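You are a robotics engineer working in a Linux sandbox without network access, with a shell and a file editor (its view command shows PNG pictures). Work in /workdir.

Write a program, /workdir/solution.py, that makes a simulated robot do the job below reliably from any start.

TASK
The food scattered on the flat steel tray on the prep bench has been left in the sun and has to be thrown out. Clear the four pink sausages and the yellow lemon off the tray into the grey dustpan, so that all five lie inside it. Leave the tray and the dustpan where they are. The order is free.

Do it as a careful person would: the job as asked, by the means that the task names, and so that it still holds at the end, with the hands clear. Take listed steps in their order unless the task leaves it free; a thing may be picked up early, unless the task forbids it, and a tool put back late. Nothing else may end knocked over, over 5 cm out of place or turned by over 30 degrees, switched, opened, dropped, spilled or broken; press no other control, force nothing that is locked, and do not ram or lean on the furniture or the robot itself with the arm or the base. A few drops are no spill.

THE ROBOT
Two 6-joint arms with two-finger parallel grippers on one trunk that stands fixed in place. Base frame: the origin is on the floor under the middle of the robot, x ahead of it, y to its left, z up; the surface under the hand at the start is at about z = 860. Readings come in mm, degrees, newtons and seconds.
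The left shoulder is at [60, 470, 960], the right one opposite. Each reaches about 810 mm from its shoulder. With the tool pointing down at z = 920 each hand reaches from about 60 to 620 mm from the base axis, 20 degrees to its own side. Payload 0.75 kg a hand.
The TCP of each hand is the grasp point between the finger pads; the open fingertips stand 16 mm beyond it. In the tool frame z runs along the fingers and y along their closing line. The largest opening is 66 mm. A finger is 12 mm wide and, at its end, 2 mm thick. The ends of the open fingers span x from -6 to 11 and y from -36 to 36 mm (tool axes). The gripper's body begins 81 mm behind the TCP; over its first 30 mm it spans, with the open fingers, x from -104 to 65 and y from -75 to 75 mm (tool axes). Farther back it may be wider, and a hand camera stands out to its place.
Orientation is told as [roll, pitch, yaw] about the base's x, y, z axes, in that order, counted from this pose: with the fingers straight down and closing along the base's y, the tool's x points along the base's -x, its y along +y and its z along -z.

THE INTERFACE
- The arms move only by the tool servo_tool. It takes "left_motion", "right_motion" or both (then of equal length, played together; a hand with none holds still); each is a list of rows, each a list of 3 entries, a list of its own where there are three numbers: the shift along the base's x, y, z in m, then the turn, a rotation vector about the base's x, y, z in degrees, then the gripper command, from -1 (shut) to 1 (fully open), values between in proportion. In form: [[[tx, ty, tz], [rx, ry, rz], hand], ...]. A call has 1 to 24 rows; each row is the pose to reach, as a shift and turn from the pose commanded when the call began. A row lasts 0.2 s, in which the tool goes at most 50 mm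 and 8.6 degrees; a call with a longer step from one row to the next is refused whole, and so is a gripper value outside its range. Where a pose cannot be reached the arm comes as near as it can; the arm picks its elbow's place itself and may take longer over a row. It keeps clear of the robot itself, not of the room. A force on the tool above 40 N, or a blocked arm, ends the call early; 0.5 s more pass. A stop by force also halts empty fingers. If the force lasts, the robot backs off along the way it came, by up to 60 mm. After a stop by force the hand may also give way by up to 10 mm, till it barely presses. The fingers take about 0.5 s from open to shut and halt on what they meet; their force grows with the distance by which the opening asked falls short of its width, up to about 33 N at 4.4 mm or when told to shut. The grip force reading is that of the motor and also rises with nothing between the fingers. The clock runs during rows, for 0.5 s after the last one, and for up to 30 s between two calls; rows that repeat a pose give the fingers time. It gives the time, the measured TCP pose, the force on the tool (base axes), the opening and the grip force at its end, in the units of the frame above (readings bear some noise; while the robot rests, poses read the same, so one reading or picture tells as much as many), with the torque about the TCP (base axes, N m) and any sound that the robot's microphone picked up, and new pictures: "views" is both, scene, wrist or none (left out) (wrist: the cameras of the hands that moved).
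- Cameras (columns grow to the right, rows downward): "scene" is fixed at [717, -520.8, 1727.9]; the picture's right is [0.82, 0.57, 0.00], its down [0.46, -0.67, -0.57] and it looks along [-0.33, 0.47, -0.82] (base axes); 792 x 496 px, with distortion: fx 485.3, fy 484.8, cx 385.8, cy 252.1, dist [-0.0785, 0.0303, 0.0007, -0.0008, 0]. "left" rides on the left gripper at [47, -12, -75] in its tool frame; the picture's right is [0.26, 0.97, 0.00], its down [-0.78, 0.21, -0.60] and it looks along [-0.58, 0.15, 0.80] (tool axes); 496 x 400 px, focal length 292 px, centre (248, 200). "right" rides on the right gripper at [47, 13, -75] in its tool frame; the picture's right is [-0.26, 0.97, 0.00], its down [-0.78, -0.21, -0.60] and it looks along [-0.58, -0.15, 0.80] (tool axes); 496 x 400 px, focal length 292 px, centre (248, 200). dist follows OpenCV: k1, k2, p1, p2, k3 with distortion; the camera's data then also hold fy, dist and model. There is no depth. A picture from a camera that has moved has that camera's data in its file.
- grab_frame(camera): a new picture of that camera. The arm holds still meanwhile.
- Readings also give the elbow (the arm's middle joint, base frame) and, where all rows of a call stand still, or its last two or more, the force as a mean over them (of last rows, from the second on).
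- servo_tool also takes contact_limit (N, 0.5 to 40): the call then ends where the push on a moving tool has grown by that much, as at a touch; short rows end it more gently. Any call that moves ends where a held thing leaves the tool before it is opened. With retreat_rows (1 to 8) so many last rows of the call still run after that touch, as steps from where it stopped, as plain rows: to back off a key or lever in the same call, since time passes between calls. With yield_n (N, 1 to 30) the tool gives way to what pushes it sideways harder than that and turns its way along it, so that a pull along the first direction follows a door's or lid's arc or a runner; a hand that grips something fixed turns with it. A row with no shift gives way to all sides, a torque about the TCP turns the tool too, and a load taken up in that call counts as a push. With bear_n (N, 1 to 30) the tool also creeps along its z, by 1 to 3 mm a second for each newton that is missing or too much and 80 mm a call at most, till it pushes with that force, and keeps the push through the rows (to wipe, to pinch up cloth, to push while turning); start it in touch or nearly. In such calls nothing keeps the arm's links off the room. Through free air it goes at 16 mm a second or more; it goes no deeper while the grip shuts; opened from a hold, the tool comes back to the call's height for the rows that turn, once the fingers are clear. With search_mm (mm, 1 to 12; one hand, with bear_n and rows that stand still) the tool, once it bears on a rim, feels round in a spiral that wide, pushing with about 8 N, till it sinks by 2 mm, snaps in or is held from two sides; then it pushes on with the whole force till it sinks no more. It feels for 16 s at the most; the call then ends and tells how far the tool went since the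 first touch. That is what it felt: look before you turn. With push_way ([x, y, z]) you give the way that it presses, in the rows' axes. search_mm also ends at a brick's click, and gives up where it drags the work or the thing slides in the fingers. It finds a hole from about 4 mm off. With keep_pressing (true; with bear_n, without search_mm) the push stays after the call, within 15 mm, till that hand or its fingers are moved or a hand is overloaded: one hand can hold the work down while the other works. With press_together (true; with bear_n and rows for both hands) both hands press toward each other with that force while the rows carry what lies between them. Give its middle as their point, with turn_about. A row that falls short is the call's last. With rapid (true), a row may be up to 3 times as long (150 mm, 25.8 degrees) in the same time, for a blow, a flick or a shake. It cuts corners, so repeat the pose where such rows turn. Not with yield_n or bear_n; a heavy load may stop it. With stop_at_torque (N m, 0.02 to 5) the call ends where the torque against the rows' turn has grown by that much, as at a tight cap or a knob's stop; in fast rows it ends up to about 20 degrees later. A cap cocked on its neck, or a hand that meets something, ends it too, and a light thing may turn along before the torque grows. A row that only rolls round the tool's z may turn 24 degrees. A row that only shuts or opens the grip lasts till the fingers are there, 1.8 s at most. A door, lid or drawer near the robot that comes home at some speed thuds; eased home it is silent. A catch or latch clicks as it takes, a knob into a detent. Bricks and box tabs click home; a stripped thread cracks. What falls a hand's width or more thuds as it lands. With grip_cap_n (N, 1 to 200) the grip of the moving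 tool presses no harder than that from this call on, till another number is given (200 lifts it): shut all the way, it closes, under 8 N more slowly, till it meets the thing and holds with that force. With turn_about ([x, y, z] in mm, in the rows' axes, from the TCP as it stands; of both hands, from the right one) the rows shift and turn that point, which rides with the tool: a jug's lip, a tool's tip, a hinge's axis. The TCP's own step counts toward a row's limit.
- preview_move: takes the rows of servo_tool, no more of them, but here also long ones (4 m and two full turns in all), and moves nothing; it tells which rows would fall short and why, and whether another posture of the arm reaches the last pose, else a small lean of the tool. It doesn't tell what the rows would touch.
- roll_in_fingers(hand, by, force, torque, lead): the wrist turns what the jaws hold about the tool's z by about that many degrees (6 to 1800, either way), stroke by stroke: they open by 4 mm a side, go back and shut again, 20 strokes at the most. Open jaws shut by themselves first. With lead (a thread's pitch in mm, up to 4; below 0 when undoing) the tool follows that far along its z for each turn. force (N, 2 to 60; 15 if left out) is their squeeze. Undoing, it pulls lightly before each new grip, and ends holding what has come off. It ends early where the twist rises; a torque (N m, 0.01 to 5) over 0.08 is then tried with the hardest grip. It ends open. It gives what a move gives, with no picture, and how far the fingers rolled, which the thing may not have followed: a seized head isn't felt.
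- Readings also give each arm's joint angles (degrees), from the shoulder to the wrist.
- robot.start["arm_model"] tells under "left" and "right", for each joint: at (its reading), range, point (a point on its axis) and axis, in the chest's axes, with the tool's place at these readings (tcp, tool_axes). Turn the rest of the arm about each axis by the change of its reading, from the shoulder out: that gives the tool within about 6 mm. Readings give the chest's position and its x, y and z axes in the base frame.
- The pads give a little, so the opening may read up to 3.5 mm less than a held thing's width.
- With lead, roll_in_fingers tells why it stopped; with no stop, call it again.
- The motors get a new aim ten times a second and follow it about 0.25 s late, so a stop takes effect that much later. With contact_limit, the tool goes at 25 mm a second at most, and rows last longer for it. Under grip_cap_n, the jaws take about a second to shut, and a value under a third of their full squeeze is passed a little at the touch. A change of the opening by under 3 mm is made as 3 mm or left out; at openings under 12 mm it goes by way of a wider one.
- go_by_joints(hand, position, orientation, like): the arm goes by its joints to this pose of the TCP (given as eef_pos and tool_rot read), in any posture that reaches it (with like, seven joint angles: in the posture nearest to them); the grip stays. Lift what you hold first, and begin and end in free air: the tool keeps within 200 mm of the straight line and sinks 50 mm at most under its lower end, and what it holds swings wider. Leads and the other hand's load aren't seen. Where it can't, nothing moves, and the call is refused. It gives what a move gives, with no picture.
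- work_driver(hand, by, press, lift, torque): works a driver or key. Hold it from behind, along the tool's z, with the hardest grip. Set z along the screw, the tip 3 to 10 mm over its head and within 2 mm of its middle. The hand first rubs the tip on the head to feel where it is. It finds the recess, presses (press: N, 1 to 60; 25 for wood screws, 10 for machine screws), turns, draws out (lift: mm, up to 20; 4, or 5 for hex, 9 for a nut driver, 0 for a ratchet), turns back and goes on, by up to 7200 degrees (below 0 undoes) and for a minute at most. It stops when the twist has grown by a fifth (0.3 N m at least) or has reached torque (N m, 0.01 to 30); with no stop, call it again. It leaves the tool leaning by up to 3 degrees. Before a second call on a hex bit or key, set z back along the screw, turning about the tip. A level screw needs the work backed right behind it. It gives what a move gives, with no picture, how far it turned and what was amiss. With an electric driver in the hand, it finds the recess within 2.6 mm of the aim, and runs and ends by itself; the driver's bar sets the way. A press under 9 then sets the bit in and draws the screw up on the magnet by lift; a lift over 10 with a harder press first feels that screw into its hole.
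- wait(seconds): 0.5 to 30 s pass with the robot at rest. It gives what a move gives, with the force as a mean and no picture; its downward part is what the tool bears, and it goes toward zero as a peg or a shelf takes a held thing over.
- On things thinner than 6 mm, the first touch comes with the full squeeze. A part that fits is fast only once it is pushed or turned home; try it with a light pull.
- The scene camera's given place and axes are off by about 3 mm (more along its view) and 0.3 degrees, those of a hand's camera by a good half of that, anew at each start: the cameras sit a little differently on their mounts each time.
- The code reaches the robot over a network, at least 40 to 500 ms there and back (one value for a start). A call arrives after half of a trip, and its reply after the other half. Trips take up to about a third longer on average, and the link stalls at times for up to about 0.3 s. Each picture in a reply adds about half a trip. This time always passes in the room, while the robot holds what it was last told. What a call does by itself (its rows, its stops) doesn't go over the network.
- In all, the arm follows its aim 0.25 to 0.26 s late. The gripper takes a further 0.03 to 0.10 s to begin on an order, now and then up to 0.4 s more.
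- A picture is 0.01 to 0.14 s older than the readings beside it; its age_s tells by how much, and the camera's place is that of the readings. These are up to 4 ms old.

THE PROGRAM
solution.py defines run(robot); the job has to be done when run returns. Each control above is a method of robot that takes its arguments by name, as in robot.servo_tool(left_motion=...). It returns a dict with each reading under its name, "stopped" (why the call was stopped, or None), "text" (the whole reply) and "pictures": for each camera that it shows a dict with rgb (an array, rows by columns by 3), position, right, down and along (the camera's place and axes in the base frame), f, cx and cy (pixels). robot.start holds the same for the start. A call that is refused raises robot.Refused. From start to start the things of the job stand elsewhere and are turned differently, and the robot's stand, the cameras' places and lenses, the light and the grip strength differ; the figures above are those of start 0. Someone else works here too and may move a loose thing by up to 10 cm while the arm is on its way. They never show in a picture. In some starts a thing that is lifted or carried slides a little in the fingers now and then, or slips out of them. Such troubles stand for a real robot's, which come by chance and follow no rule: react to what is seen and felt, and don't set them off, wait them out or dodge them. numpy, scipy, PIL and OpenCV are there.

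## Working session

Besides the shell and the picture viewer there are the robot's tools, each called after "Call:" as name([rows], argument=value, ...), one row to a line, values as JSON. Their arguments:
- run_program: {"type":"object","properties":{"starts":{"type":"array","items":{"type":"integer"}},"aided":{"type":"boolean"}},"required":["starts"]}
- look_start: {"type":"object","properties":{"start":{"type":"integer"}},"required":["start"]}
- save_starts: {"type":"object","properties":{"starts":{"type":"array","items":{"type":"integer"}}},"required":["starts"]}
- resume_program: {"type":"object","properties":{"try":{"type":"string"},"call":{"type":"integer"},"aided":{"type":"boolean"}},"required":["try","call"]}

Start 0 reads:
t: 0.0
left_eef_pos: [270.1, 106.6, 1109.4]
left_tool_rot: [0.6, 0.3, 0.0]
left_contact_force: [-0.8, -0.1, 0.1]
left_moment: [0.0, -0.02, 0.05]
left_gripper_width: 66.0
left_finger_force: 0.0
left_joint angles: [60.0, 14.2, 0.0, 61.8, 0.0, 104.8, 59.9]
left_elbow: [126.1, 355.9, 1236.0]
right_eef_pos: [266.3, -114.5, 1133.7]
right_tool_rot: [-0.5, 0.2, 0.0]
right_contact_force: [0.6, 0.3, 1.0]
right_moment: [-0.01, 0.04, -0.02]
right_gripper_width: 66.0
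right_finger_force: 0.1
right_joint angles: [59.9, 13.7, 0.0, 57.7, 0.0, 109.2, 59.9]
right_elbow: [125.0, -359.0, 1236.9]
chest position: [-0.0, -0.1, 959.9]
chest axes: [[1.0, 0.0, 0.0], [0.0, 1.0, 0.0], [0.0, 0.0, 1.0]]
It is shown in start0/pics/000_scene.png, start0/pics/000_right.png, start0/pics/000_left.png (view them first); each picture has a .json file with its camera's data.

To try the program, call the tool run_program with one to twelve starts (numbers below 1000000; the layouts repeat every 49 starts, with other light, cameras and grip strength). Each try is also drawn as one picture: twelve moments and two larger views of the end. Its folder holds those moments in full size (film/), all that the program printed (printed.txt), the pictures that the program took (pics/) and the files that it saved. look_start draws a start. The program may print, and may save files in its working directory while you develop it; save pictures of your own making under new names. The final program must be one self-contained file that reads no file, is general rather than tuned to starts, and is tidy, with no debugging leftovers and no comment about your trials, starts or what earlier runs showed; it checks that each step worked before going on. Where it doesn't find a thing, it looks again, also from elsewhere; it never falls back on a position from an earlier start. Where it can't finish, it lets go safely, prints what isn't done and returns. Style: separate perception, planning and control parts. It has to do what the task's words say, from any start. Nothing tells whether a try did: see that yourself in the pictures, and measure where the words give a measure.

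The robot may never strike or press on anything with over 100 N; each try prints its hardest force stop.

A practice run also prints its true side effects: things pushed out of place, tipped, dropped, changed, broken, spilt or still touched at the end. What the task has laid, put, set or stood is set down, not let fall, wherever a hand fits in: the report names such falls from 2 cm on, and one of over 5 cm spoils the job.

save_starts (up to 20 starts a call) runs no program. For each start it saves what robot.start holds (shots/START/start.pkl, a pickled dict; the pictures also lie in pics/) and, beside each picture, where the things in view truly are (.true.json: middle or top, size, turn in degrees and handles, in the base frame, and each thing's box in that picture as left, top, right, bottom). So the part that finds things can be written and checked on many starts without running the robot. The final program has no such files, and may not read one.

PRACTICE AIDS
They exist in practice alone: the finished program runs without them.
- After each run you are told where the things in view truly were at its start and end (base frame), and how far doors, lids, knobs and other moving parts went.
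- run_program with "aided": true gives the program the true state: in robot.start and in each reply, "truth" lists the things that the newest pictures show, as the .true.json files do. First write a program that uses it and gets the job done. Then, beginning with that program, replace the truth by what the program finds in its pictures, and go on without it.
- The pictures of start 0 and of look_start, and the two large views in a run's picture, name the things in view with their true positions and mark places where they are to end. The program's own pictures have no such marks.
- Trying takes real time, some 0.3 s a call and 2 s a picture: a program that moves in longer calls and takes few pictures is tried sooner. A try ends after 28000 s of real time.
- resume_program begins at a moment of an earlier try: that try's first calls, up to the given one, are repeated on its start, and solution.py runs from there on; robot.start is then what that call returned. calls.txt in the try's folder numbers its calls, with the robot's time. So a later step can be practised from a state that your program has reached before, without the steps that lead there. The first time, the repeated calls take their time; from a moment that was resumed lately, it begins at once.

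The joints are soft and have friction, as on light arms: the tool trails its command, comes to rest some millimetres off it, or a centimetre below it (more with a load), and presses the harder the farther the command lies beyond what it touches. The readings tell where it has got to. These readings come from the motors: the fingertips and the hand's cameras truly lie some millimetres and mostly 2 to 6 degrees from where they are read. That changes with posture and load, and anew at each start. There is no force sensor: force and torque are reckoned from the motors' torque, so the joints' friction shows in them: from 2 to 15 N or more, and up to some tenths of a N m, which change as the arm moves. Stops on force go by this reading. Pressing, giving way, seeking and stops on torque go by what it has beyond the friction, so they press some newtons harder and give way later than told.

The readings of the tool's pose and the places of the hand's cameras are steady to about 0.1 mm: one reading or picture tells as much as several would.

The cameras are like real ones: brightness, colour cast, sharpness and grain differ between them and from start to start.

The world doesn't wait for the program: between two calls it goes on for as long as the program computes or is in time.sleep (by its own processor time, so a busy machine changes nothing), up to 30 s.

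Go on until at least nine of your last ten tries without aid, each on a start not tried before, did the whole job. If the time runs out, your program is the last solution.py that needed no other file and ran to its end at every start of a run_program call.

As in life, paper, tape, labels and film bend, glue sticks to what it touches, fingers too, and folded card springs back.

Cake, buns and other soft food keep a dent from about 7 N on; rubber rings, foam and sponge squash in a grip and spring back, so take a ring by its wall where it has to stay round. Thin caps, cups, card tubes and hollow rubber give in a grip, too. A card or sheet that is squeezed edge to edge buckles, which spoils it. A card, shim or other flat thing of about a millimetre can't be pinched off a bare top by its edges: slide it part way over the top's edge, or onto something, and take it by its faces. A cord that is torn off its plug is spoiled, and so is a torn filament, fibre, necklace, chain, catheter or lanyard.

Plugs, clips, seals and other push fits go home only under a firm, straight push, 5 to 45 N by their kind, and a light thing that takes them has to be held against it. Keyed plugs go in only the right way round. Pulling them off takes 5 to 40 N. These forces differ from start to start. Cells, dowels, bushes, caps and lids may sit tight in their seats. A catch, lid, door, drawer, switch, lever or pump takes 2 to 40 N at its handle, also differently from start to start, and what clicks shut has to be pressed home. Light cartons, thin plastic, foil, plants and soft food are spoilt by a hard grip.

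```bash
cd /workdir; ls -laR . | head -50; cat start0/pics/*.json; nproc; free -g; python3 -c "import cv2, scipy, numpy; print(cv2.__version__, scipy.__version__, numpy.__version__)"; pip list 2>/dev/null
```

```text
.:
total 16
drwxr-xr-x  4 agent agent 4096 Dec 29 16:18 .
drwxr-xr-x 22 root  root  4096 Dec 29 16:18 ..
drwxr-xr-x  2 agent agent 4096 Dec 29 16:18 pics
drwxr-xr-x  3 agent agent 4096 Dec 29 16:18 start0

./pics:
total 8
drwxr-xr-x 2 agent agent 4096 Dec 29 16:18 .
drwxr-xr-x 4 agent agent 4096 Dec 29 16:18 ..

./start0:
total 12
drwxr-xr-x 3 agent agent 4096 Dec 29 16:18 .
drwxr-xr-x 4 agent agent 4096 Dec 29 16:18 ..
drwxr-xr-x 2 agent agent 4096 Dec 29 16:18 pics

./start0/pics:
total 1152
drwxr-xr-x 2 agent agent   4096 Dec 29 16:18 .
drwxr-xr-x 3 agent agent   4096 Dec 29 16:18 ..
-rw-r--r-- 1 agent agent    194 Jan  1  1970 000_left.json
-rw-r--r-- 1 agent agent 274468 Jan  1  1970 000_left.png
-rw-r--r-- 1 agent agent    198 Jan  1  1970 000_right.json
-rw-r--r-- 1 agent agent 232529 Jan  1  1970 000_right.png
-rw-r--r-- 1 agent agent    274 Jan  1  1970 000_scene.json
-rw-r--r-- 1 agent agent 646934 Jan  1  1970 000_scene.png
{"position": [224.3, 92.6, 1184.4], "right": [-0.2563, 0.9666, 0.0113], "down": [0.7798, 0.1998, 0.5933], "along": [0.5712, 0.1609, -0.8049], "f": 292.3, "cx": 248.0, "cy": 200.0, "age_s": 0.04}{"position": [219.4, -101.7, 1209.4], "right": [0.2565, 0.9665, -0.0107], "down": [0.779, -0.2001, 0.5942], "along": [0.5721, -0.1607, -0.8042], "f": 292.3, "cx": 248.0, "cy": 200.0, "age_s": 0.033}{"position": [717.0, -520.8, 1727.9], "right": [0.8231, 0.568, 0.0], "down": [0.4647, -0.6734, -0.5749], "along": [-0.3265, 0.4732, -0.8182], "f": 485.3, "cx": 385.8, "cy": 252.1, "fy": 484.8, "dist": [-0.0785, 0.0303, 0.0007, -0.0008, 0], "model":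 "radial", "age_s": 0.059}2
               total        used        free      shared  buff/cache   available
Mem:               3           0           3           0           0           3
Swap:              0           0           0
4.12.0 1.16.1 2.3.5
```

View /workdir/start0/pics/000_scene.png

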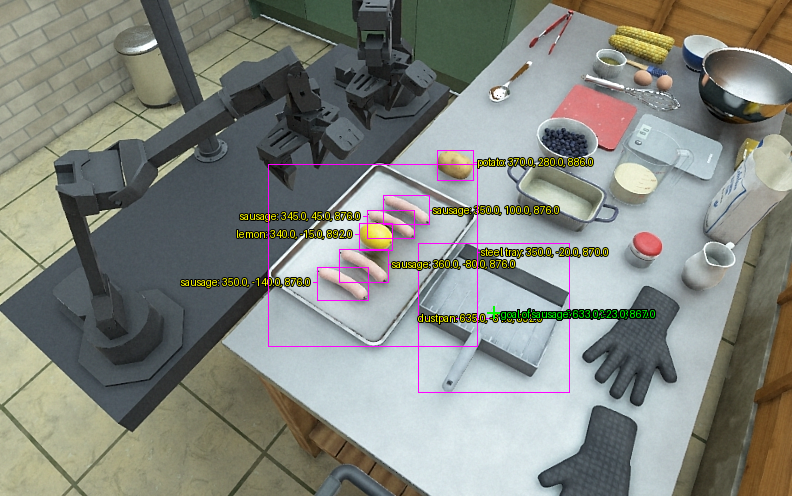

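View /workdir/start0/pics/000_right.png

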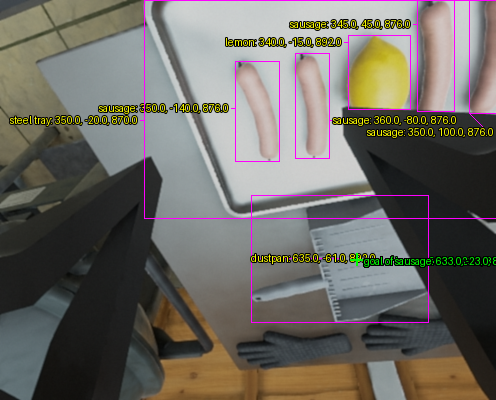

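View /workdir/start0/pics/000_left.png

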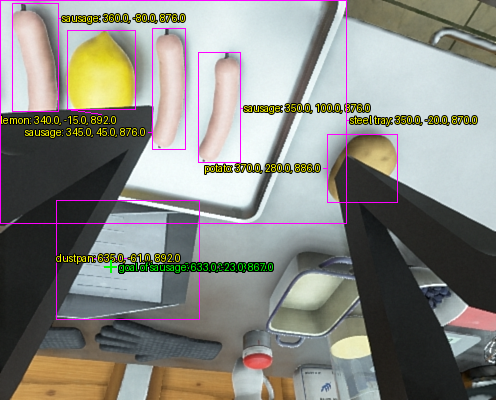

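Call:
save_starts(starts=[0,1,2,3,4,5,6,7,8,9,10,11,12,13,14,15,16,17,18,19])

```text
shots/0: start.pkl, pics/000_scene.true.json, pics/000_right.true.json, pics/000_left.true.json
shots/1: start.pkl, pics/000_scene.true.json, pics/000_right.true.json, pics/000_left.true.json
shots/2: start.pkl, pics/000_scene.true.json, pics/000_right.true.json, pics/000_left.true.json
shots/3: start.pkl, pics/000_scene.true.json, pics/000_right.true.json, pics/000_left.true.json
shots/4: start.pkl, pics/000_scene.true.json, pics/000_right.true.json, pics/000_left.true.json
shots/5: start.pkl, pics/000_scene.true.json, pics/000_right.true.json, pics/000_left.true.json
shots/6: start.pkl, pics/000_scene.true.json, pics/000_right.true.json, pics/000_left.true.json
shots/7: start.pkl, pics/000_scene.true.json, pics/000_right.true.json, pics/000_left.true.json
shots/8: start.pkl, pics/000_scene.true.json, pics/000_right.true.json, pics/000_left.true.json
shots/9: start.pkl, pics/000_scene.true.json, pics/000_right.true.json, pics/000_left.true.json
shots/10: start.pkl, pics/000_scene.true.json, pics/000_right.true.json, pics/000_left.true.json
shots/11: start.pkl, pics/000_scene.true.json, pics/000_right.true.json, pics/000_left.true.json
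shots/12: start.pkl, pics/000_scene.true.json, pics/000_right.true.json, pics/000_left.true.json
shots/13: start.pkl, pics/000_scene.true.json, pics/000_right.true.json, pics/000_left.true.json
shots/14: start.pkl, pics/000_scene.true.json, pics/000_right.true.json, pics/000_left.true.json
shots/15: start.pkl, pics/000_scene.true.json, pics/000_right.true.json, pics/000_left.true.json
shots/16: start.pkl, pics/000_scene.true.json, pics/000_right.true.json, pics/000_left.true.json
shots/17: start.pkl, pics/000_scene.true.json, pics/000_right.true.json, pics/000_left.true.json
shots/18: start.pkl, pics/000_scene.true.json, pics/000_right.true.json, pics/000_left.true.json
shots/19: start.pkl, pics/000_scene.true.json, pics/000_right.true.json, pics/000_left.true.json
```

```bash
cd /workdir; ls shots/0 shots/0/pics; cat shots/0/pics/000_scene.true.json; echo; python3 -c "
import pickle
s=pickle.load(open('shots/0/start.pkl','rb'))
for k,v in s.items():
    if k=='pictures':
        for c,p in v.items(): print(c,{a:(b.shape if a=='rgb' else b) for a,b in p.items()})
    else: print(k,':',v)
"
```

```text
shots/0:
pics
start.pkl

shots/0/pics:
000_left.json
000_left.png
000_left.true.json
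000_right.json
000_right.png
000_right.true.json
000_scene.json
000_scene.png
000_scene.true.json
{"time_s": 0.0, "things": [{"name": "lemon", "centre": [340.0, -15.0, 892.0], "size": [84.0, 58.0, 57.0], "yaw": 0.0, "tilt": 0, "foot_top_z": [864.0, 921.0], "box": [359, 223, 392, 250]}, {"name": "dustpan", "centre": [635.0, -61.0, 892.0], "size": [343.0, 245.0, 64.0], "yaw": 93.0, "tilt": 0, "foot_top_z": [860.0, 924.0], "handles": [[641.0, -179.0, 909.0]], "box": [418, 243, 569, 392]}, {"name": "sausage", "centre": [350.0, -140.0, 876.0], "size": [125.0, 30.0, 25.0], "yaw": 2.0, "tilt": 0, "foot_top_z": [863.0, 889.0], "box": [317, 267, 368, 300]}, {"name": "sausage", "centre": [360.0, -80.0, 876.0], "size": [125.0, 30.0, 25.0], "yaw": -2.0, "tilt": 0, "foot_top_z": [863.0, 889.0], "box": [339, 249, 388, 282]}, {"name": "sausage", "centre": [345.0, 45.0, 876.0], "size": [125.0, 30.0, 25.0], "yaw": 2.0, "tilt": 0, "foot_top_z": [863.0, 889.0], "box": [367, 210, 414, 238]}, {"name": "sausage", "centre": [350.0, 100.0, 876.0], "size": [125.0, 30.0, 25.0], "yaw": 0.0, "tilt": 0, "foot_top_z": [863.0, 889.0], "box": [383, 195, 429, 224]}, {"name": "steel tray", "centre": [350.0, -20.0, 870.0], "size": [400.0, 280.0, 20.0], "yaw": -90.0, "tilt": 0, "foot_top_z": [860.0, 880.0], "box": [268, 164, 477, 346]}, {"name": "potato", "centre": [370.0, 280.0, 886.0], "size": [91.0, 66.0, 53.0], "yaw": 0.0, "tilt": 0, "foot_top_z": [860.0, 913.0], "box": [437, 150, 473, 180]}]}
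stopped : None
text : t: 0.0
left_eef_pos: [270.1, 106.6, 1109.4]
left_tool_rot: [0.6, 0.3, 0.0]
left_contact_force: [-0.8, -0.1, 0.1]
left_moment: [0.0, -0.02, 0.05]
left_gripper_width: 66.0
left_finger_force: 0.0
left_joint angles: [60.0, 14.2, 0.0, 61.8, 0.0, 104.8, 59.9]
left_elbow: [126.1, 355.9, 1236.0]
right_eef_pos: [266.3, -114.5, 1133.7]
right_tool_rot: [-0.5, 0.2, 0.0]
right_contact_force: [0.6, 0.3, 1.0]
right_moment: [-0.01, 0.04, -0.02]
right_gripper_width: 66.0
right_finger_force: 0.1
right_joint angles: [59.9, 13.7, 0.0, 57.7, 0.0, 109.2, 59.9]
right_elbow: [125.0, -359.0, 1236.9]
chest position: [-0.0, -0.1, 959.9]
chest axes: [[1.0, 0.0, 0.0], [0.0, 1.0, 0.0], [0.0, 0.0, 1.0]]
t : 0.0
left_eef_pos : [270.1, 106.6, 1109.4]
left_tool_rot : [0.6, 0.3, 0.0]
left_contact_force : [-0.8, -0.1, 0.1]
left_moment : [0.0, -0.02, 0.05]
left_gripper_width : 66.0
left_finger_force : 0.0
left_joint angles : [60.0, 14.2, 0.0, 61.8, 0.0, 104.8, 59.9]
left_elbow : [126.1, 355.9, 1236.0]
right_eef_pos : [266.3, -114.5, 1133.7]
right_tool_rot : [-0.5, 0.2, 0.0]
right_contact_force : [0.6, 0.3, 1.0]
right_moment : [-0.01, 0.04, -0.02]
right_gripper_width : 66.0
right_finger_force : 0.1
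right_joint angles : [59.9, 13.7, 0.0, 57.7, 0.0, 109.2, 59.9]
right_elbow : [125.0, -359.0, 1236.9]
chest position : [-0.0, -0.1, 959.9]
chest axes : [[1.0, 0.0, 0.0], [0.0, 1.0, 0.0], [0.0, 0.0, 1.0]]
scene {'position': array([ 717. , -520.8, 1727.9]), 'right': array([0.8231, 0.568 , 0.    ]), 'down': array([ 0.4647, -0.6734, -0.5749]), 'along': array([-0.3265,  0.4732, -0.8182]), 'f': 485.3, 'cx': 385.8, 'cy': 252.1, 'fy': 484.8, 'dist': array([-0.0785,  0.0303,  0.0007, -0.0008,  0.    ]), 'model': 'radial', 'age_s': 0.059, 'rgb': (496, 792, 3)}
right {'position': array([ 219.4, -101.7, 1209.4]), 'right': array([ 0.2565,  0.9665, -0.0107]), 'down': array([ 0.779 , -0.2001,  0.5942]), 'along': array([ 0.5721, -0.1607, -0.8042]), 'f': 292.3, 'cx': 248.0, 'cy': 200.0, 'age_s': 0.033, 'rgb': (400, 496, 3)}
left {'position': array([ 224.3,   92.6, 1184.4]), 'right': array([-0.2563,  0.9666,  0.0113]), 'down': array([0.7798, 0.1998, 0.5933]), 'along': array([ 0.5712,  0.1609, -0.8049]), 'f': 292.3, 'cx': 248.0, 'cy': 200.0, 'age_s': 0.04, 'rgb': (400, 496, 3)}
arm_model : {'left': {'at': [59.96, 14.17, 0.0, 61.77, 0.02, 104.77, 59.93], 'range': [[-175.0, 175.0], [-104.0, 70.0], [0.0, 0.0], [2.0, 178.0], [-175.0, 175.0], [-105.0, 126.0], [-175.0, 175.0]], 'point': [[60.0, 470.0, -48.1], [60.0, 470.0, 0.0], [60.0, 470.0, 0.0], [125.7, 356.5, 276.3], [222.8, 188.5, 324.9], [271.3, 104.5, 349.2], [270.7, 105.6, 244.4]], 'axis': [[0.0, 0.0, -1.0], [0.8657, 0.5006, 0.0], [0.0, 0.0, 0.0], [0.8657, 0.5006, 0.0], [-0.4856, 0.8397, -0.2429], [0.8657, 0.5006, -0.0003], [0.0064, -0.0105, 0.9999]], 'slides': [False, False, False, False, False, False, False], 'tcp': [270.1, 106.6, 149.5], 'tool_axes': [[-1.0, -0.0002, 0.0056], [-0.0002, 0.9999, 0.0105], [-0.0056, 0.0105, -0.9999]]}, 'right':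 {'at': [59.89, 13.67, 0.0, 57.67, -0.01, 109.25, 59.87], 'range': [[-175.0, 175.0], [-104.0, 70.0], [0.0, 0.0], [2.0, 178.0], [-175.0, 175.0], [-105.0, 126.0], [-175.0, 175.0]], 'point': [[60.0, -470.0, -48.1], [60.0, -470.0, 0.0], [60.0, -470.0, 0.0], [124.6, -358.6, 277.4], [219.7, -194.7, 341.4], [267.2, -112.7, 373.4], [266.7, -113.7, 268.7]], 'axis': [[0.0, 0.0, 1.0], [-0.8651, 0.5017, 0.0], [0.0, 0.0, 0.0], [-0.8651, 0.5017, 0.0], [0.4753, 0.8196, 0.32], [-0.865, 0.5017, -0.0002], [-0.0049, -0.0089, -0.9999]], 'slides': [False, False, False, False, False, False, False], 'tcp': [266.3, -114.5, 173.7], 'tool_axes': [[-1.0, 0.0006, 0.0041], [0.0005, 1.0, -0.0089], [-0.0041, -0.0089, -1.0]]}}
```

Call:
save_starts(starts=[20,21,22,23,24,25,26,27,28,29])

```text
shots/20: start.pkl, pics/000_scene.true.json, pics/000_right.true.json, pics/000_left.true.json
shots/21: start.pkl, pics/000_scene.true.json, pics/000_right.true.json, pics/000_left.true.json
shots/22: start.pkl, pics/000_scene.true.json, pics/000_right.true.json, pics/000_left.true.json
shots/23: start.pkl, pics/000_scene.true.json, pics/000_right.true.json, pics/000_left.true.json
shots/24: start.pkl, pics/000_scene.true.json, pics/000_right.true.json, pics/000_left.true.json
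shots/25: start.pkl, pics/000_scene.true.json, pics/000_right.true.json, pics/000_left.true.json
shots/26: start.pkl, pics/000_scene.true.json, pics/000_right.true.json, pics/000_left.true.json
shots/27: start.pkl, pics/000_scene.true.json, pics/000_right.true.json, pics/000_left.true.json
shots/28: start.pkl, pics/000_scene.true.json, pics/000_right.true.json, pics/000_left.true.json
shots/29: start.pkl, pics/000_scene.true.json, pics/000_right.true.json, pics/000_left.true.json
```

```bash
cd /workdir; mkdir -p dev; cat > dev/summ.py <<'E'
import json,glob,pickle,sys,os
for i in range(200):
    if not os.path.exists(f'shots/{i}'): continue
    t=json.load(open(f'shots/{i}/pics/000_scene.true.json'))
    s=pickle.load(open(f'shots/{i}/start.pkl','rb'))
    print('==',i, s['left_eef_pos'], s['right_eef_pos'], s['pictures']['scene']['position'], s['chest position'])
    for th in t['things']:
        print('   ',th['name'],th['centre'],th['size'],th['yaw'],th['tilt'],th['foot_top_z'],th.get('handles',''))
E
python3 dev/summ.py | head -190
```

```text
== 0 [270.1, 106.6, 1109.4] [266.3, -114.5, 1133.7] [ 717.  -520.8 1727.9] [-0.0, -0.1, 959.9]
    lemon [340.0, -15.0, 892.0] [84.0, 58.0, 57.0] 0.0 0 [864.0, 921.0] 
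    dustpan [635.0, -61.0, 892.0] [343.0, 245.0, 64.0] 93.0 0 [860.0, 924.0] [[641.0, -179.0, 909.0]]
    sausage [350.0, -140.0, 876.0] [125.0, 30.0, 25.0] 2.0 0 [863.0, 889.0] 
    sausage [360.0, -80.0, 876.0] [125.0, 30.0, 25.0] -2.0 0 [863.0, 889.0] 
    sausage [345.0, 45.0, 876.0] [125.0, 30.0, 25.0] 2.0 0 [863.0, 889.0] 
    sausage [350.0, 100.0, 876.0] [125.0, 30.0, 25.0] 0.0 0 [863.0, 889.0] 
    steel tray [350.0, -20.0, 870.0] [400.0, 280.0, 20.0] -90.0 0 [860.0, 880.0] 
    potato [370.0, 280.0, 886.0] [91.0, 66.0, 53.0] 0.0 0 [860.0, 913.0] 
== 1 [274.5, 94.1, 1108.9] [292.3, -199.7, 1110.8] [ 973.5   56.5 1755.9] [-0.1, -0.1, 959.9]
    lemon [340.0, -65.0, 892.0] [84.0, 58.0, 57.0] 0.0 0 [864.0, 921.0] 
    dustpan [684.0, -114.0, 892.0] [343.0, 245.0, 64.0] 89.0 0 [860.0, 924.0] [[682.0, -232.0, 909.0]]
    sausage [350.0, -190.0, 876.0] [125.0, 30.0, 25.0] 2.0 0 [863.0, 889.0] 
    sausage [360.0, -130.0, 876.0] [125.0, 30.0, 25.0] -2.0 0 [863.0, 889.0] 
    sausage [345.0, -5.0, 876.0] [125.0, 30.0, 25.0] 2.0 0 [863.0, 889.0] 
    sausage [350.0, 50.0, 876.0] [125.0, 30.0, 25.0] 0.0 0 [863.0, 889.0] 
    potato [370.0, 230.0, 886.0] [91.0, 66.0, 53.0] 0.0 0 [860.0, 913.0] 
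    steel tray [350.0, -70.0, 870.0] [400.0, 280.0, 20.0] -90.0 0 [860.0, 880.0] 
== 2 [281.4, 73.1, 1108.8] [313.0, -166.2, 1110.4] [ 794.  -546.5 1677.2] [-0.0, -0.2, 960.1]
    lemon [340.0, -65.0, 892.0] [84.0, 58.0, 57.0] 0.0 0 [864.0, 921.0] 
    dustpan [676.0, -24.0, 892.0] [343.0, 245.0, 64.0] -94.0 0 [860.0, 924.0] [[683.0, 94.0, 909.0]]
    sausage [350.0, -190.0, 876.0] [125.0, 30.0, 25.0] 2.0 0 [863.0, 889.0] 
    sausage [360.0, -130.0, 876.0] [125.0, 30.0, 25.0] -2.0 0 [863.0, 889.0] 
    sausage [345.0, -5.0, 876.0] [125.0, 30.0, 25.0] 2.0 0 [863.0, 889.0] 
    sausage [350.0, 50.0, 876.0] [125.0, 30.0, 25.0] 0.0 0 [863.0, 889.0] 
    steel tray [350.0, -70.0, 870.0] [400.0, 280.0, 20.0] -90.0 0 [860.0, 880.0] 
    potato [370.0, 230.0, 886.0] [91.0, 66.0, 53.0] 0.0 0 [860.0, 913.0] 
== 3 [270.7, 105.6, 1109.5] [263.3, -121.5, 1110.0] [1318.7   83.8 1887.6] [0.0, 0.0, 960.0]
    lemon [340.0, 35.0, 892.0] [84.0, 58.0, 57.0] 0.0 0 [864.0, 921.0] 
    dustpan [640.0, -69.0, 892.0] [343.0, 245.0, 64.0] 89.0 0 [860.0, 924.0] [[639.0, -188.0, 909.0]]
    sausage [350.0, -90.0, 876.0] [125.0, 30.0, 25.0] 2.0 0 [863.0, 889.0] 
    sausage [360.0, -30.0, 876.0] [125.0, 30.0, 25.0] -2.0 0 [863.0, 889.0] 
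    sausage [345.0, 95.0, 876.0] [125.0, 30.0, 25.0] 2.0 0 [863.0, 889.0] 
    sausage [350.0, 150.0, 876.0] [125.0, 30.0, 25.0] 0.0 0 [863.0, 889.0] 
    steel tray [350.0, 30.0, 870.0] [400.0, 280.0, 20.0] -90.0 0 [860.0, 880.0] 
    potato [370.0, 330.0, 886.0] [91.0, 66.0, 53.0] 0.0 0 [860.0, 913.0] 
== 4 [262.4, 124.5, 1110.3] [272.2, -101.2, 1109.7] [1038.4 -181.6 1679.1] [-0.1, -0.1, 960.0]
    lemon [340.0, 35.0, 892.0] [84.0, 58.0, 57.0] 0.0 0 [864.0, 921.0] 
    dustpan [653.0, -59.0, 892.0] [343.0, 245.0, 64.0] 88.0 0 [860.0, 924.0] [[650.0, -178.0, 909.0]]
    sausage [350.0, -90.0, 876.0] [125.0, 30.0, 25.0] 2.0 0 [863.0, 889.0] 
    sausage [360.0, -30.0, 876.0] [125.0, 30.0, 25.0] -2.0 0 [863.0, 889.0] 
    sausage [345.0, 95.0, 876.0] [125.0, 30.0, 25.0] 2.0 0 [863.0, 889.0] 
    sausage [350.0, 150.0, 876.0] [125.0, 30.0, 25.0] 0.0 0 [863.0, 889.0] 
    steel tray [350.0, 30.0, 870.0] [400.0, 280.0, 20.0] -90.0 0 [860.0, 880.0] 
    potato [370.0, 330.0, 886.0] [91.0, 66.0, 53.0] 0.0 0 [860.0, 913.0] 
== 5 [266.1, 115.9, 1109.3] [268.2, -109.6, 1110.3] [1030.   319.6 1643.3] [0.2, -0.1, 960.0]
    lemon [340.0, 35.0, 892.0] [84.0, 58.0, 57.0] 0.0 0 [864.0, 921.0] 
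    dustpan [659.0, 111.0, 892.0] [343.0, 245.0, 64.0] -93.0 0 [860.0, 924.0] [[666.0, 229.0, 909.0]]
    sausage [350.0, -90.0, 876.0] [125.0, 30.0, 25.0] 2.0 0 [863.0, 889.0] 
    sausage [360.0, -30.0, 876.0] [125.0, 30.0, 25.0] -2.0 0 [863.0, 889.0] 
    sausage [345.0, 95.0, 876.0] [125.0, 30.0, 25.0] 2.0 0 [863.0, 889.0] 
    sausage [350.0, 150.0, 876.0] [125.0, 30.0, 25.0] 0.0 0 [863.0, 889.0] 
    steel tray [350.0, 30.0, 870.0] [400.0, 280.0, 20.0] -90.0 0 [860.0, 880.0] 
    potato [370.0, 330.0, 886.0] [91.0, 66.0, 53.0] 0.0 0 [860.0, 913.0] 
== 6 [292.8, 199.9, 1110.4] [280.1, -76.8, 1108.9] [1076.9  385.6 1501.8] [0.2, 0.1, 959.8]
    lemon [340.0, 35.0, 892.0] [84.0, 58.0, 57.0] 0.0 0 [864.0, 921.0] 
    dustpan [633.0, 70.0, 892.0] [343.0, 245.0, 64.0] 89.0 0 [860.0, 924.0] [[632.0, -49.0, 909.0]]
    sausage [350.0, -90.0, 876.0] [125.0, 30.0, 25.0] 2.0 0 [863.0, 889.0] 
    sausage [360.0, -30.0, 876.0] [125.0, 30.0, 25.0] -2.0 0 [863.0, 889.0] 
    sausage [345.0, 95.0, 876.0] [125.0, 30.0, 25.0] 2.0 0 [863.0, 889.0] 
    sausage [350.0, 150.0, 876.0] [125.0, 30.0, 25.0] 0.0 0 [863.0, 889.0] 
    potato [370.0, 330.0, 886.0] [91.0, 66.0, 53.0] 0.0 0 [860.0, 913.0] 
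    steel tray [350.0, 30.0, 870.0] [400.0, 280.0, 20.0] -90.0 0 [860.0, 880.0] 
    small enamel baking dish [625.0, 375.0, 890.0] [272.0, 124.0, 60.0] 0.0 0 [860.0, 920.0] [[496.0, 375.0, 914.0], [754.0, 375.0, 914.0]]
== 7 [309.6, 173.1, 1141.0] [268.1, -110.9, 1143.2] [ 669.6 -456.2 1708.2] [-0.1, 0.0, 960.1]
    lemon [340.0, 35.0, 892.0] [84.0, 58.0, 57.0] 0.0 0 [864.0, 921.0] 
    dustpan [678.0, 96.0, 892.0] [343.0, 245.0, 64.0] -88.0 0 [860.0, 924.0] [[674.0, 214.0, 909.0]]
    sausage [350.0, -90.0, 876.0] [125.0, 30.0, 25.0] 2.0 0 [863.0, 889.0] 
    sausage [360.0, -30.0, 876.0] [125.0, 30.0, 25.0] -2.0 0 [863.0, 889.0] 
    sausage [345.0, 95.0, 876.0] [125.0, 30.0, 25.0] 2.0 0 [863.0, 889.0] 
    sausage [350.0, 150.0, 876.0] [125.0, 30.0, 25.0] 0.0 0 [863.0, 889.0] 
    potato [370.0, 330.0, 886.0] [91.0, 66.0, 53.0] 0.0 0 [860.0, 913.0] 
    steel tray [350.0, 30.0, 870.0] [400.0, 280.0, 20.0] -90.0 0 [860.0, 880.0] 
== 8 [277.1, 87.1, 1109.3] [307.1, -175.6, 1109.9] [1211.9  537.7 1778.3] [-0.0, 0.0, 960.1]
    lemon [340.0, -65.0, 892.0] [84.0, 58.0, 57.0] 0.0 0 [864.0, 921.0] 
    dustpan [660.0, -93.0, 892.0] [343.0, 245.0, 64.0] -86.0 0 [860.0, 924.0] [[650.0, 25.0, 909.0]]
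    sausage [350.0, -190.0, 876.0] [125.0, 30.0, 25.0] 2.0 0 [863.0, 889.0] 
    sausage [360.0, -130.0, 876.0] [125.0, 30.0, 25.0] -2.0 0 [863.0, 889.0] 
    sausage [345.0, -5.0, 876.0] [125.0, 30.0, 25.0] 2.0 0 [863.0, 889.0] 
    sausage [350.0, 50.0, 876.0] [125.0, 30.0, 25.0] 0.0 0 [863.0, 889.0] 
    steel tray [350.0, -70.0, 870.0] [400.0, 280.0, 20.0] -90.0 0 [860.0, 880.0] 
    potato [370.0, 230.0, 886.0] [91.0, 66.0, 53.0] 0.0 0 [860.0, 913.0] 
== 9 [309.8, 171.7, 1147.1] [268.6, -109.4, 1109.4] [1130.4 -408.7 1996.2] [0.1, 0.1, 960.2]
    lemon [340.0, 35.0, 892.0] [84.0, 58.0, 57.0] 0.0 0 [864.0, 921.0] 
    dustpan [665.0, 40.0, 892.0] [343.0, 245.0, 64.0] 79.0 0 [860.0, 924.0] [[641.0, -76.0, 909.0]]
    sausage [350.0, -90.0, 876.0] [125.0, 30.0, 25.0] 2.0 0 [863.0, 889.0] 
    sausage [360.0, -30.0, 876.0] [125.0, 30.0, 25.0] -2.0 0 [863.0, 889.0] 
    sausage [345.0, 95.0, 876.0] [125.0, 30.0, 25.0] 2.0 0 [863.0, 889.0] 
    sausage [350.0, 150.0, 876.0] [125.0, 30.0, 25.0] 0.0 0 [863.0, 889.0] 
    steel tray [350.0, 30.0, 870.0] [400.0, 280.0, 20.0] -90.0 0 [860.0, 880.0] 
    potato [370.0, 330.0, 886.0] [91.0, 66.0, 53.0] 0.0 0 [860.0, 913.0] 
== 10 [300.1, 189.0, 1110.7] [280.0, -75.8, 1108.7] [ 718.5  740.3 1540.9] [0.0, -0.0, 960.1]
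    lemon [340.0, 85.0, 892.0] [84.0, 58.0, 57.0] 0.0 0 [864.0, 921.0] 
    dustpan [659.0, 86.0, 892.0] [343.0, 245.0, 64.0] 91.0 0 [860.0, 924.0] [[660.0, -33.0, 909.0]]
    sausage [350.0, -40.0, 876.0] [125.0, 30.0, 25.0] 2.0 0 [863.0, 889.0] 
    sausage [360.0, 20.0, 876.0] [125.0, 30.0, 25.0] -2.0 0 [863.0, 889.0] 
    sausage [345.0, 145.0, 876.0] [125.0, 30.0, 25.0] 2.0 0 [863.0, 889.0] 
    sausage [350.0, 200.0, 876.0] [125.0, 30.0, 25.0] 0.0 0 [863.0, 889.0] 
    steel tray [350.0, 80.0, 870.0] [400.0, 280.0, 20.0] -90.0 0 [860.0, 880.0] 
    potato [370.0, 380.0, 886.0] [91.0, 66.0, 53.0] 0.0 0 [860.0, 913.0] 
== 11 [331.2, 256.2, 1111.2] [275.7, -91.4, 1110.1] [1141.7  171.1 1580.3] [0.2, -0.1, 960.0]
    lemon [340.0, 85.0, 892.0] [84.0, 58.0, 57.0] 0.0 0 [864.0, 921.0] 
    dustpan [648.0, -10.0, 892.0] [343.0, 245.0, 64.0] 93.0 0 [860.0, 924.0] [[655.0, -128.0, 909.0]]
    sausage [350.0, -40.0, 876.0] [125.0, 30.0, 25.0] 2.0 0 [863.0, 889.0] 
    sausage [360.0, 20.0, 876.0] [125.0, 30.0, 25.0] -2.0 0 [863.0, 889.0] 
    sausage [345.0, 145.0, 876.0] [125.0, 30.0, 25.0] 2.0 0 [863.0, 889.0] 
    sausage [350.0, 200.0, 876.0] [125.0, 30.0, 25.0] 0.0 0 [863.0, 889.0] 
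    potato [370.0, 380.0, 886.0] [91.0, 66.0, 53.0] 0.0 0 [860.0, 913.0] 
    steel tray [350.0, 80.0, 870.0] [400.0, 280.0, 20.0] -90.0 0 [860.0, 880.0] 
    small enamel baking dish [625.0, 425.0, 890.0] [272.0, 124.0, 60.0] 0.0 0 [860.0, 920.0] [[496.0, 425.0, 914.0], [754.0, 425.0, 914.0]]
== 12 [279.2, 81.2, 1109.7] [289.4, -204.1, 1110.9] [1012.1  291.8 1650.7] [-0.0, -0.1, 960.1]
    lemon [340.0, -65.0, 892.0] [84.0, 58.0, 57.0] 0.0 0 [864.0, 921.0] 
    dustpan [674.0, -4.0, 892.0] [343.0, 245.0, 64.0] -94.0 0 [860.0, 924.0] [[681.0, 114.0, 909.0]]
    sausage [350.0, -190.0, 876.0] [125.0, 30.0, 25.0] 2.0 0 [863.0, 889.0] 
    sausage [360.0, -130.0, 876.0] [125.0, 30.0, 25.0] -2.0 0 [863.0, 889.0] 
    sausage [345.0, -5.0, 876.0] [125.0, 30.0, 25.0] 2.0 0 [863.0, 889.0] 
    sausage [350.0, 50.0, 876.0] [125.0, 30.0, 25.0] 0.0 0 [863.0, 889.0] 
    steel tray [350.0, -70.0, 870.0] [400.0, 280.0, 20.0] -90.0 0 [860.0, 880.0] 
    potato [370.0, 230.0, 886.0] [91.0, 66.0, 53.0] 0.0 0 [860.0, 913.0] 
== 13 [305.9, 179.0, 1110.7] [277.1, -85.6, 1110.1] [ 969.8  502.5 1558.1] [0.1, -0.0, 960.1]
    lemon [340.0, 35.0, 892.0] [84.0, 58.0, 57.0] 0.0 0 [864.0, 921.0] 
    dustpan [636.0, 56.0, 892.0] [343.0, 245.0, 64.0] -87.0 0 [860.0, 924.0] [[630.0, 174.0, 909.0]]
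    sausage [350.0, -90.0, 876.0] [125.0, 30.0, 25.0] 2.0 0 [863.0, 889.0] 
    sausage [360.0, -30.0, 876.0] [125.0, 30.0, 25.0] -2.0 0 [863.0, 889.0] 
    sausage [345.0, 95.0, 876.0] [125.0, 30.0, 25.0] 2.0 0 [863.0, 889.0] 
    sausage [350.0, 150.0, 876.0] [125.0, 30.0, 25.0] 0.0 0 [863.0, 889.0] 
    potato [370.0, 330.0, 886.0] [91.0, 66.0, 53.0] 0.0 0 [860.0, 913.0] 
    steel tray [350.0, 30.0, 870.0] [400.0, 280.0, 20.0] -90.0 0 [860.0, 880.0] 
    small enamel baking dish [625.0, 375.0, 890.0] [272.0, 124.0, 60.0] 0.0 0 [860.0, 920.0] [[496.0, 375.0, 914.0], [754.0, 375.0, 914.0]]
== 14 [294.2, 197.8, 1110.1] [276.1, -89.6, 1109.2] [1151.6 -199.7 1587.3] [-0.1, -0.0, 960.0]
    lemon [340.0, 85.0, 892.0] [84.0, 58.0, 57.0] 0.0 0 [864.0, 921.0] 
    dustpan [661.0, -77.0, 892.0] [343.0, 245.0, 64.0] 94.0 0 [860.0, 924.0] [[670.0, -195.0, 909.0]]
    sausage [350.0, -40.0, 876.0] [125.0, 30.0, 25.0] 2.0 0 [863.0, 889.0] 
    sausage [360.0, 20.0, 876.0] [125.0, 30.0, 25.0] -2.0 0 [863.0, 889.0] 
    sausage [345.0, 145.0, 876.0] [125.0, 30.0, 25.0] 2.0 0 [863.0, 889.0] 
    sausage [350.0, 200.0, 876.0] [125.0, 30.0, 25.0] 0.0 0 [863.0, 889.0] 
    steel tray [350.0, 80.0, 870.0] [400.0, 280.0, 20.0] -90.0 0 [860.0, 880.0] 
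    potato [370.0, 380.0, 886.0] [91.0, 66.0, 53.0] 0.0 0 [860.0, 913.0] 
== 15 [273.9, 96.4, 1109.2] [298.5, -191.8, 1110.2] [1102.3  -17.9 1703.1] [0.2, 0.2, 959.9]
    lemon [390.0, -15.0, 892.0] [84.0, 58.0, 57.0] 0.0 0 [864.0, 921.0] 
    dustpan [709.0, -145.0, 892.0] [343.0, 245.0, 64.0] 87.0 0 [860.0, 924.0] [[702.0, -263.0, 909.0]]
    sausage [400.0, -140.0, 876.0] [125.0, 30.0, 25.0] 2.0 0 [863.0, 889.0] 
    sausage [410.0, -80.0, 876.0] [125.0, 30.0, 25.0] -2.0 0 [863.0, 889.0] 
    sausage [395.0, 45.0, 876.0] [125.0, 30.0, 25.0] 2.0 0 [863.0, 889.0] 
    sausage [400.0, 100.0, 876.0] [125.0, 30.0, 25.0] 0.0 0 [863.0, 889.0] 
    steel tray [400.0, -20.0, 870.0] [400.0, 280.0, 20.0] -90.0 0 [860.0, 880.0] 
    potato [420.0, 280.0, 886.0] [91.0, 66.0, 53.0] 0.0 0 [860.0, 913.0] 
== 16 [301.1, 187.7, 1110.1] [287.9, -40.8, 1108.3] [ 915.4 -437.8 1505.7] [0.2, 0.2, 960.0]
    lemon [340.0, 85.0, 892.0] [84.0, 58.0, 57.0] 0.0 0 [864.0, 921.0] 
    dustpan [650.0, 165.0, 892.0] [343.0, 245.0, 64.0] -93.0 0 [860.0, 924.0] [[657.0, 283.0, 909.0]]
    sausage [350.0, -40.0, 876.0] [125.0, 30.0, 25.0] 2.0 0 [863.0, 889.0] 
    sausage [360.0, 20.0, 876.0] [125.0, 30.0, 25.0] -2.0 0 [863.0, 889.0] 
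    sausage [345.0, 145.0, 876.0] [125.0, 30.0, 25.0] 2.0 0 [863.0, 889.0] 
    sausage [350.0, 200.0, 876.0] [125.0, 30.0, 25.0] 0.0 0 [863.0, 889.0] 
    steel tray [350.0, 80.0, 870.0] [400.0, 280.0, 20.0] -90.0 0 [860.0, 880.0] 
    potato [370.0, 380.0, 886.0] [91.0, 66.0, 53.0] 0.0 0 [860.0, 913.0] 
== 17 [299.6, 188.9, 1109.9] [284.3, -58.6, 1108.9] [1018.  -157.4 1719.3] [0.1, -0.1, 960.2]
    lemon [340.0, 85.0, 892.0] [84.0, 58.0, 57.0] 0.0 0 [864.0, 921.0] 
    dustpan [655.0, -22.0, 892.0] [343.0, 245.0, 64.0] 97.0 0 [860.0, 924.0] [[669.0, -139.0, 909.0]]
    sausage [350.0, -40.0, 876.0] [125.0, 30.0, 25.0] 2.0 0 [863.0, 889.0] 
    sausage [360.0, 20.0, 876.0] [125.0, 30.0, 25.0] -2.0 0 [863.0, 889.0] 
    sausage [345.0, 145.0, 876.0] [125.0, 30.0, 25.0] 2.0 0 [863.0, 889.0] 
    sausage [350.0, 200.0, 876.0] [125.0, 30.0, 25.0] 0.0 0 [863.0, 889.0] 
    steel tray [350.0, 80.0, 870.0] [400.0, 280.0, 20.0] -90.0 0 [860.0, 880.0] 
    potato [370.0, 380.0, 886.0] [91.0, 66.0, 53.0] 0.0 0 [860.0, 913.0] 
== 18 [300.1, 188.9, 1110.4] [273.6, -95.9, 1109.5] [ 824.1 -399.7 1659.5] [0.2, 0.1, 960.0]
    lemon [340.0, 35.0, 892.0] [84.0, 58.0, 57.0] 0.0 0 [864.0, 921.0] 
    dustpan [639.0, 71.0, 892.0] [343.0, 245.0, 64.0] -91.0 0 [860.0, 924.0] [[642.0, 189.0, 909.0]]
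    sausage [350.0, -90.0, 876.0] [125.0, 30.0, 25.0] 2.0 0 [863.0, 889.0] 
    sausage [360.0, -30.0, 876.0] [125.0, 30.0, 25.0] -2.0 0 [863.0, 889.0] 
    sausage [345.0, 95.0, 876.0] [125.0, 30.0, 25.0] 2.0 0 [863.0, 889.0] 
    sausage [350.0, 150.0, 876.0] [125.0, 30.0, 25.0] 0.0 0 [863.0, 889.0] 
    potato [370.0, 330.0, 886.0] [91.0, 66.0, 53.0] 0.0 0 [860.0, 913.0] 
    steel tray [350.0, 30.0, 870.0] [400.0, 280.0, 20.0] -90.0 0 [860.0, 880.0] 
    small enamel baking dish [625.0, 375.0, 890.0] [272.0, 124.0, 60.0] 0.0 0 [860.0, 920.0] [[496.0, 375.0, 914.0], [754.0, 375.0, 914.0]]
== 19 [278.9, 80.8, 1110.0] [332.5, -254.4, 1110.6] [ 997.3  449.2 1492.3] [0.1, 0.0, 960.1]
    lemon [340.0, -65.0, 892.0] [84.0, 58.0, 57.0] 0.0 0 [864.0, 921.0] 
    dustpan [675.0, -107.0, 892.0] [343.0, 245.0, 64.0] 85.0 0 [860.0, 924.0] [[664.0, -225.0, 909.0]]
    sausage [350.0, -190.0, 876.0] [125.0, 30.0, 25.0] 2.0 0 [863.0, 889.0] 
    sausage [360.0, -130.0, 876.0] [125.0, 30.0, 25.0] -2.0 0 [863.0, 889.0] 
    sausage [345.0, -5.0, 876.0] [125.0, 30.0, 25.0] 2.0 0 [863.0, 889.0] 
    sausage [350.0, 50.0, 876.0] [125.0, 30.0, 25.0] 0.0 0 [863.0, 889.0] 
    potato [370.0, 230.0, 886.0] [91.0, 66.0, 53.0] 0.0 0 [860.0, 913.0] 
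    steel tray [350.0, -70.0, 870.0] [400.0, 280.0, 20.0] -90.0 0 [860.0, 880.0] 
== 20 [296.8, 194.4, 1110.7] [286.3, -47.0, 1108.6] [ 958.1  617.5 1562.7] [0.0, -0.1, 960.0]
    lemon [340.0, 85.0, 892.0] [84.0, 58.0, 57.0] 0.0 0 [864.0, 921.0] 
    dustpan [679.0, 144.0, 892.0] [343.0, 245.0, 64.0] -85.0 0 [860.0, 924.0] [[668.0, 262.0, 909.0]]
    sausage [350.0, -40.0, 876.0] [125.0, 30.0, 25.0] 2.0 0 [863.0, 889.0] 
    sausage [360.0, 20.0, 876.0] [125.0, 30.0, 25.0] -2.0 0 [863.0, 889.0] 
    sausage [345.0, 145.0, 876.0] [125.0, 30.0, 25.0] 2.0 0 [863.0, 889.0] 
```

```bash
cd /workdir; python3 dev/summ.py | grep -E "==|dustpan|tray" | tail -30; python3 -c "
import cv2,numpy as np
for k in range(2):
    ims=[cv2.imread(f'shots/{i}/pics/000_scene.png') for i in range(1+k*6,7+k*6)]
    print([i.shape for i in ims])
    ims=[cv2.resize(i,(792,496)) for i in ims]
    cv2.imwrite(f'dev/m{k}.png',np.vstack([np.hstack(ims[j:j+2]) for j in (0,2,4)]))
"
```

```text
== 20 [296.8, 194.4, 1110.7] [286.3, -47.0, 1108.6] [ 958.1  617.5 1562.7] [0.0, -0.1, 960.0]
    dustpan [679.0, 144.0, 892.0] [343.0, 245.0, 64.0] -85.0 0 [860.0, 924.0] [[668.0, 262.0, 909.0]]
    steel tray [350.0, 80.0, 870.0] [400.0, 280.0, 20.0] -90.0 0 [860.0, 880.0] 
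== 21 [289.1, 205.0, 1110.3] [285.6, -52.7, 1108.5] [1154.9 -633.9 1748.7] [-0.1, -0.0, 960.1]
    dustpan [655.0, 75.0, 892.0] [343.0, 245.0, 64.0] 86.0 0 [860.0, 924.0] [[646.0, -43.0, 909.0]]
    steel tray [350.0, 80.0, 870.0] [400.0, 280.0, 20.0] -90.0 0 [860.0, 880.0] 
== 22 [305.2, 179.7, 1109.5] [267.4, -112.2, 1109.5] [ 746.8 -651.9 1480.1] [-0.0, -0.2, 960.1]
    dustpan [635.0, 21.0, 892.0] [343.0, 245.0, 64.0] 91.0 0 [860.0, 924.0] [[638.0, -98.0, 909.0]]
    steel tray [350.0, 30.0, 870.0] [400.0, 280.0, 20.0] -90.0 0 [860.0, 880.0] 
== 23 [262.3, 123.6, 1109.7] [279.9, -77.2, 1108.9] [ 840.1  438.  1675.8] [-0.1, 0.1, 960.1]
    dustpan [633.0, 9.0, 892.0] [343.0, 245.0, 64.0] 88.0 0 [860.0, 924.0] [[629.0, -110.0, 909.0]]
    steel tray [350.0, 30.0, 870.0] [400.0, 280.0, 20.0] -90.0 0 [860.0, 880.0] 
== 24 [260.0, 129.0, 1110.4] [273.5, -96.9, 1109.3] [ 717.7 -610.4 1521.9] [-0.1, -0.1, 960.1]
    dustpan [646.0, 61.0, 892.0] [343.0, 245.0, 64.0] -87.0 0 [860.0, 924.0] [[641.0, 179.0, 909.0]]
    steel tray [350.0, 30.0, 870.0] [400.0, 280.0, 20.0] -90.0 0 [860.0, 880.0] 
== 25 [313.5, 166.0, 1109.8] [274.9, -91.7, 1109.3] [ 982.2 -304.5 1634.4] [-0.1, -0.1, 959.8]
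    dustpan [662.0, 95.0, 892.0] [343.0, 245.0, 64.0] -97.0 0 [860.0, 924.0] [[677.0, 213.0, 909.0]]
    steel tray [350.0, 30.0, 870.0] [400.0, 280.0, 20.0] -90.0 0 [860.0, 880.0] 
== 26 [280.1, 76.3, 1109.0] [298.6, -191.0, 1136.5] [ 933.8 -497.3 1676.8] [-0.0, -0.2, 960.1]
    dustpan [649.0, -148.0, 892.0] [343.0, 245.0, 64.0] 87.0 0 [860.0, 924.0] [[644.0, -266.0, 909.0]]
    steel tray [350.0, -70.0, 870.0] [400.0, 280.0, 20.0] -90.0 0 [860.0, 880.0] 
== 27 [316.0, 160.5, 1110.1] [281.7, -70.7, 1109.7] [ 770.8 -362.3 1779.4] [0.0, 0.1, 960.0]
    dustpan [669.0, 25.0, 892.0] [343.0, 245.0, 64.0] 95.0 0 [860.0, 924.0] [[679.0, -93.0, 909.0]]
    steel tray [350.0, 30.0, 870.0] [400.0, 280.0, 20.0] -90.0 0 [860.0, 880.0] 
== 28 [287.3, 42.4, 1108.9] [301.4, -186.3, 1109.9] [ 508.3  413.2 1766.4] [0.2, -0.0, 960.1]
    dustpan [660.0, -156.0, 892.0] [343.0, 245.0, 64.0] 92.0 0 [860.0, 924.0] [[664.0, -274.0, 909.0]]
    steel tray [350.0, -70.0, 870.0] [400.0, 280.0, 20.0] -90.0 0 [860.0, 880.0] 
== 29 [309.4, 173.4, 1110.1] [279.6, -76.7, 1108.8] [ 851.9 -468.1 1695.6] [-0.0, -0.2, 960.0]
    dustpan [632.0, -83.0, 892.0] [343.0, 245.0, 64.0] 88.0 0 [860.0, 924.0] [[629.0, -202.0, 909.0]]
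    steel tray [350.0, 30.0, 870.0] [400.0, 280.0, 20.0] -90.0 0 [860.0, 880.0] 
[(496, 792, 3), (496, 792, 3), (496, 792, 3), (496, 792, 3), (496, 792, 3), (496, 792, 3)]
[(496, 792, 3), (496, 792, 3), (496, 792, 3), (496, 792, 3), (496, 792, 3), (496, 792, 3)]
```

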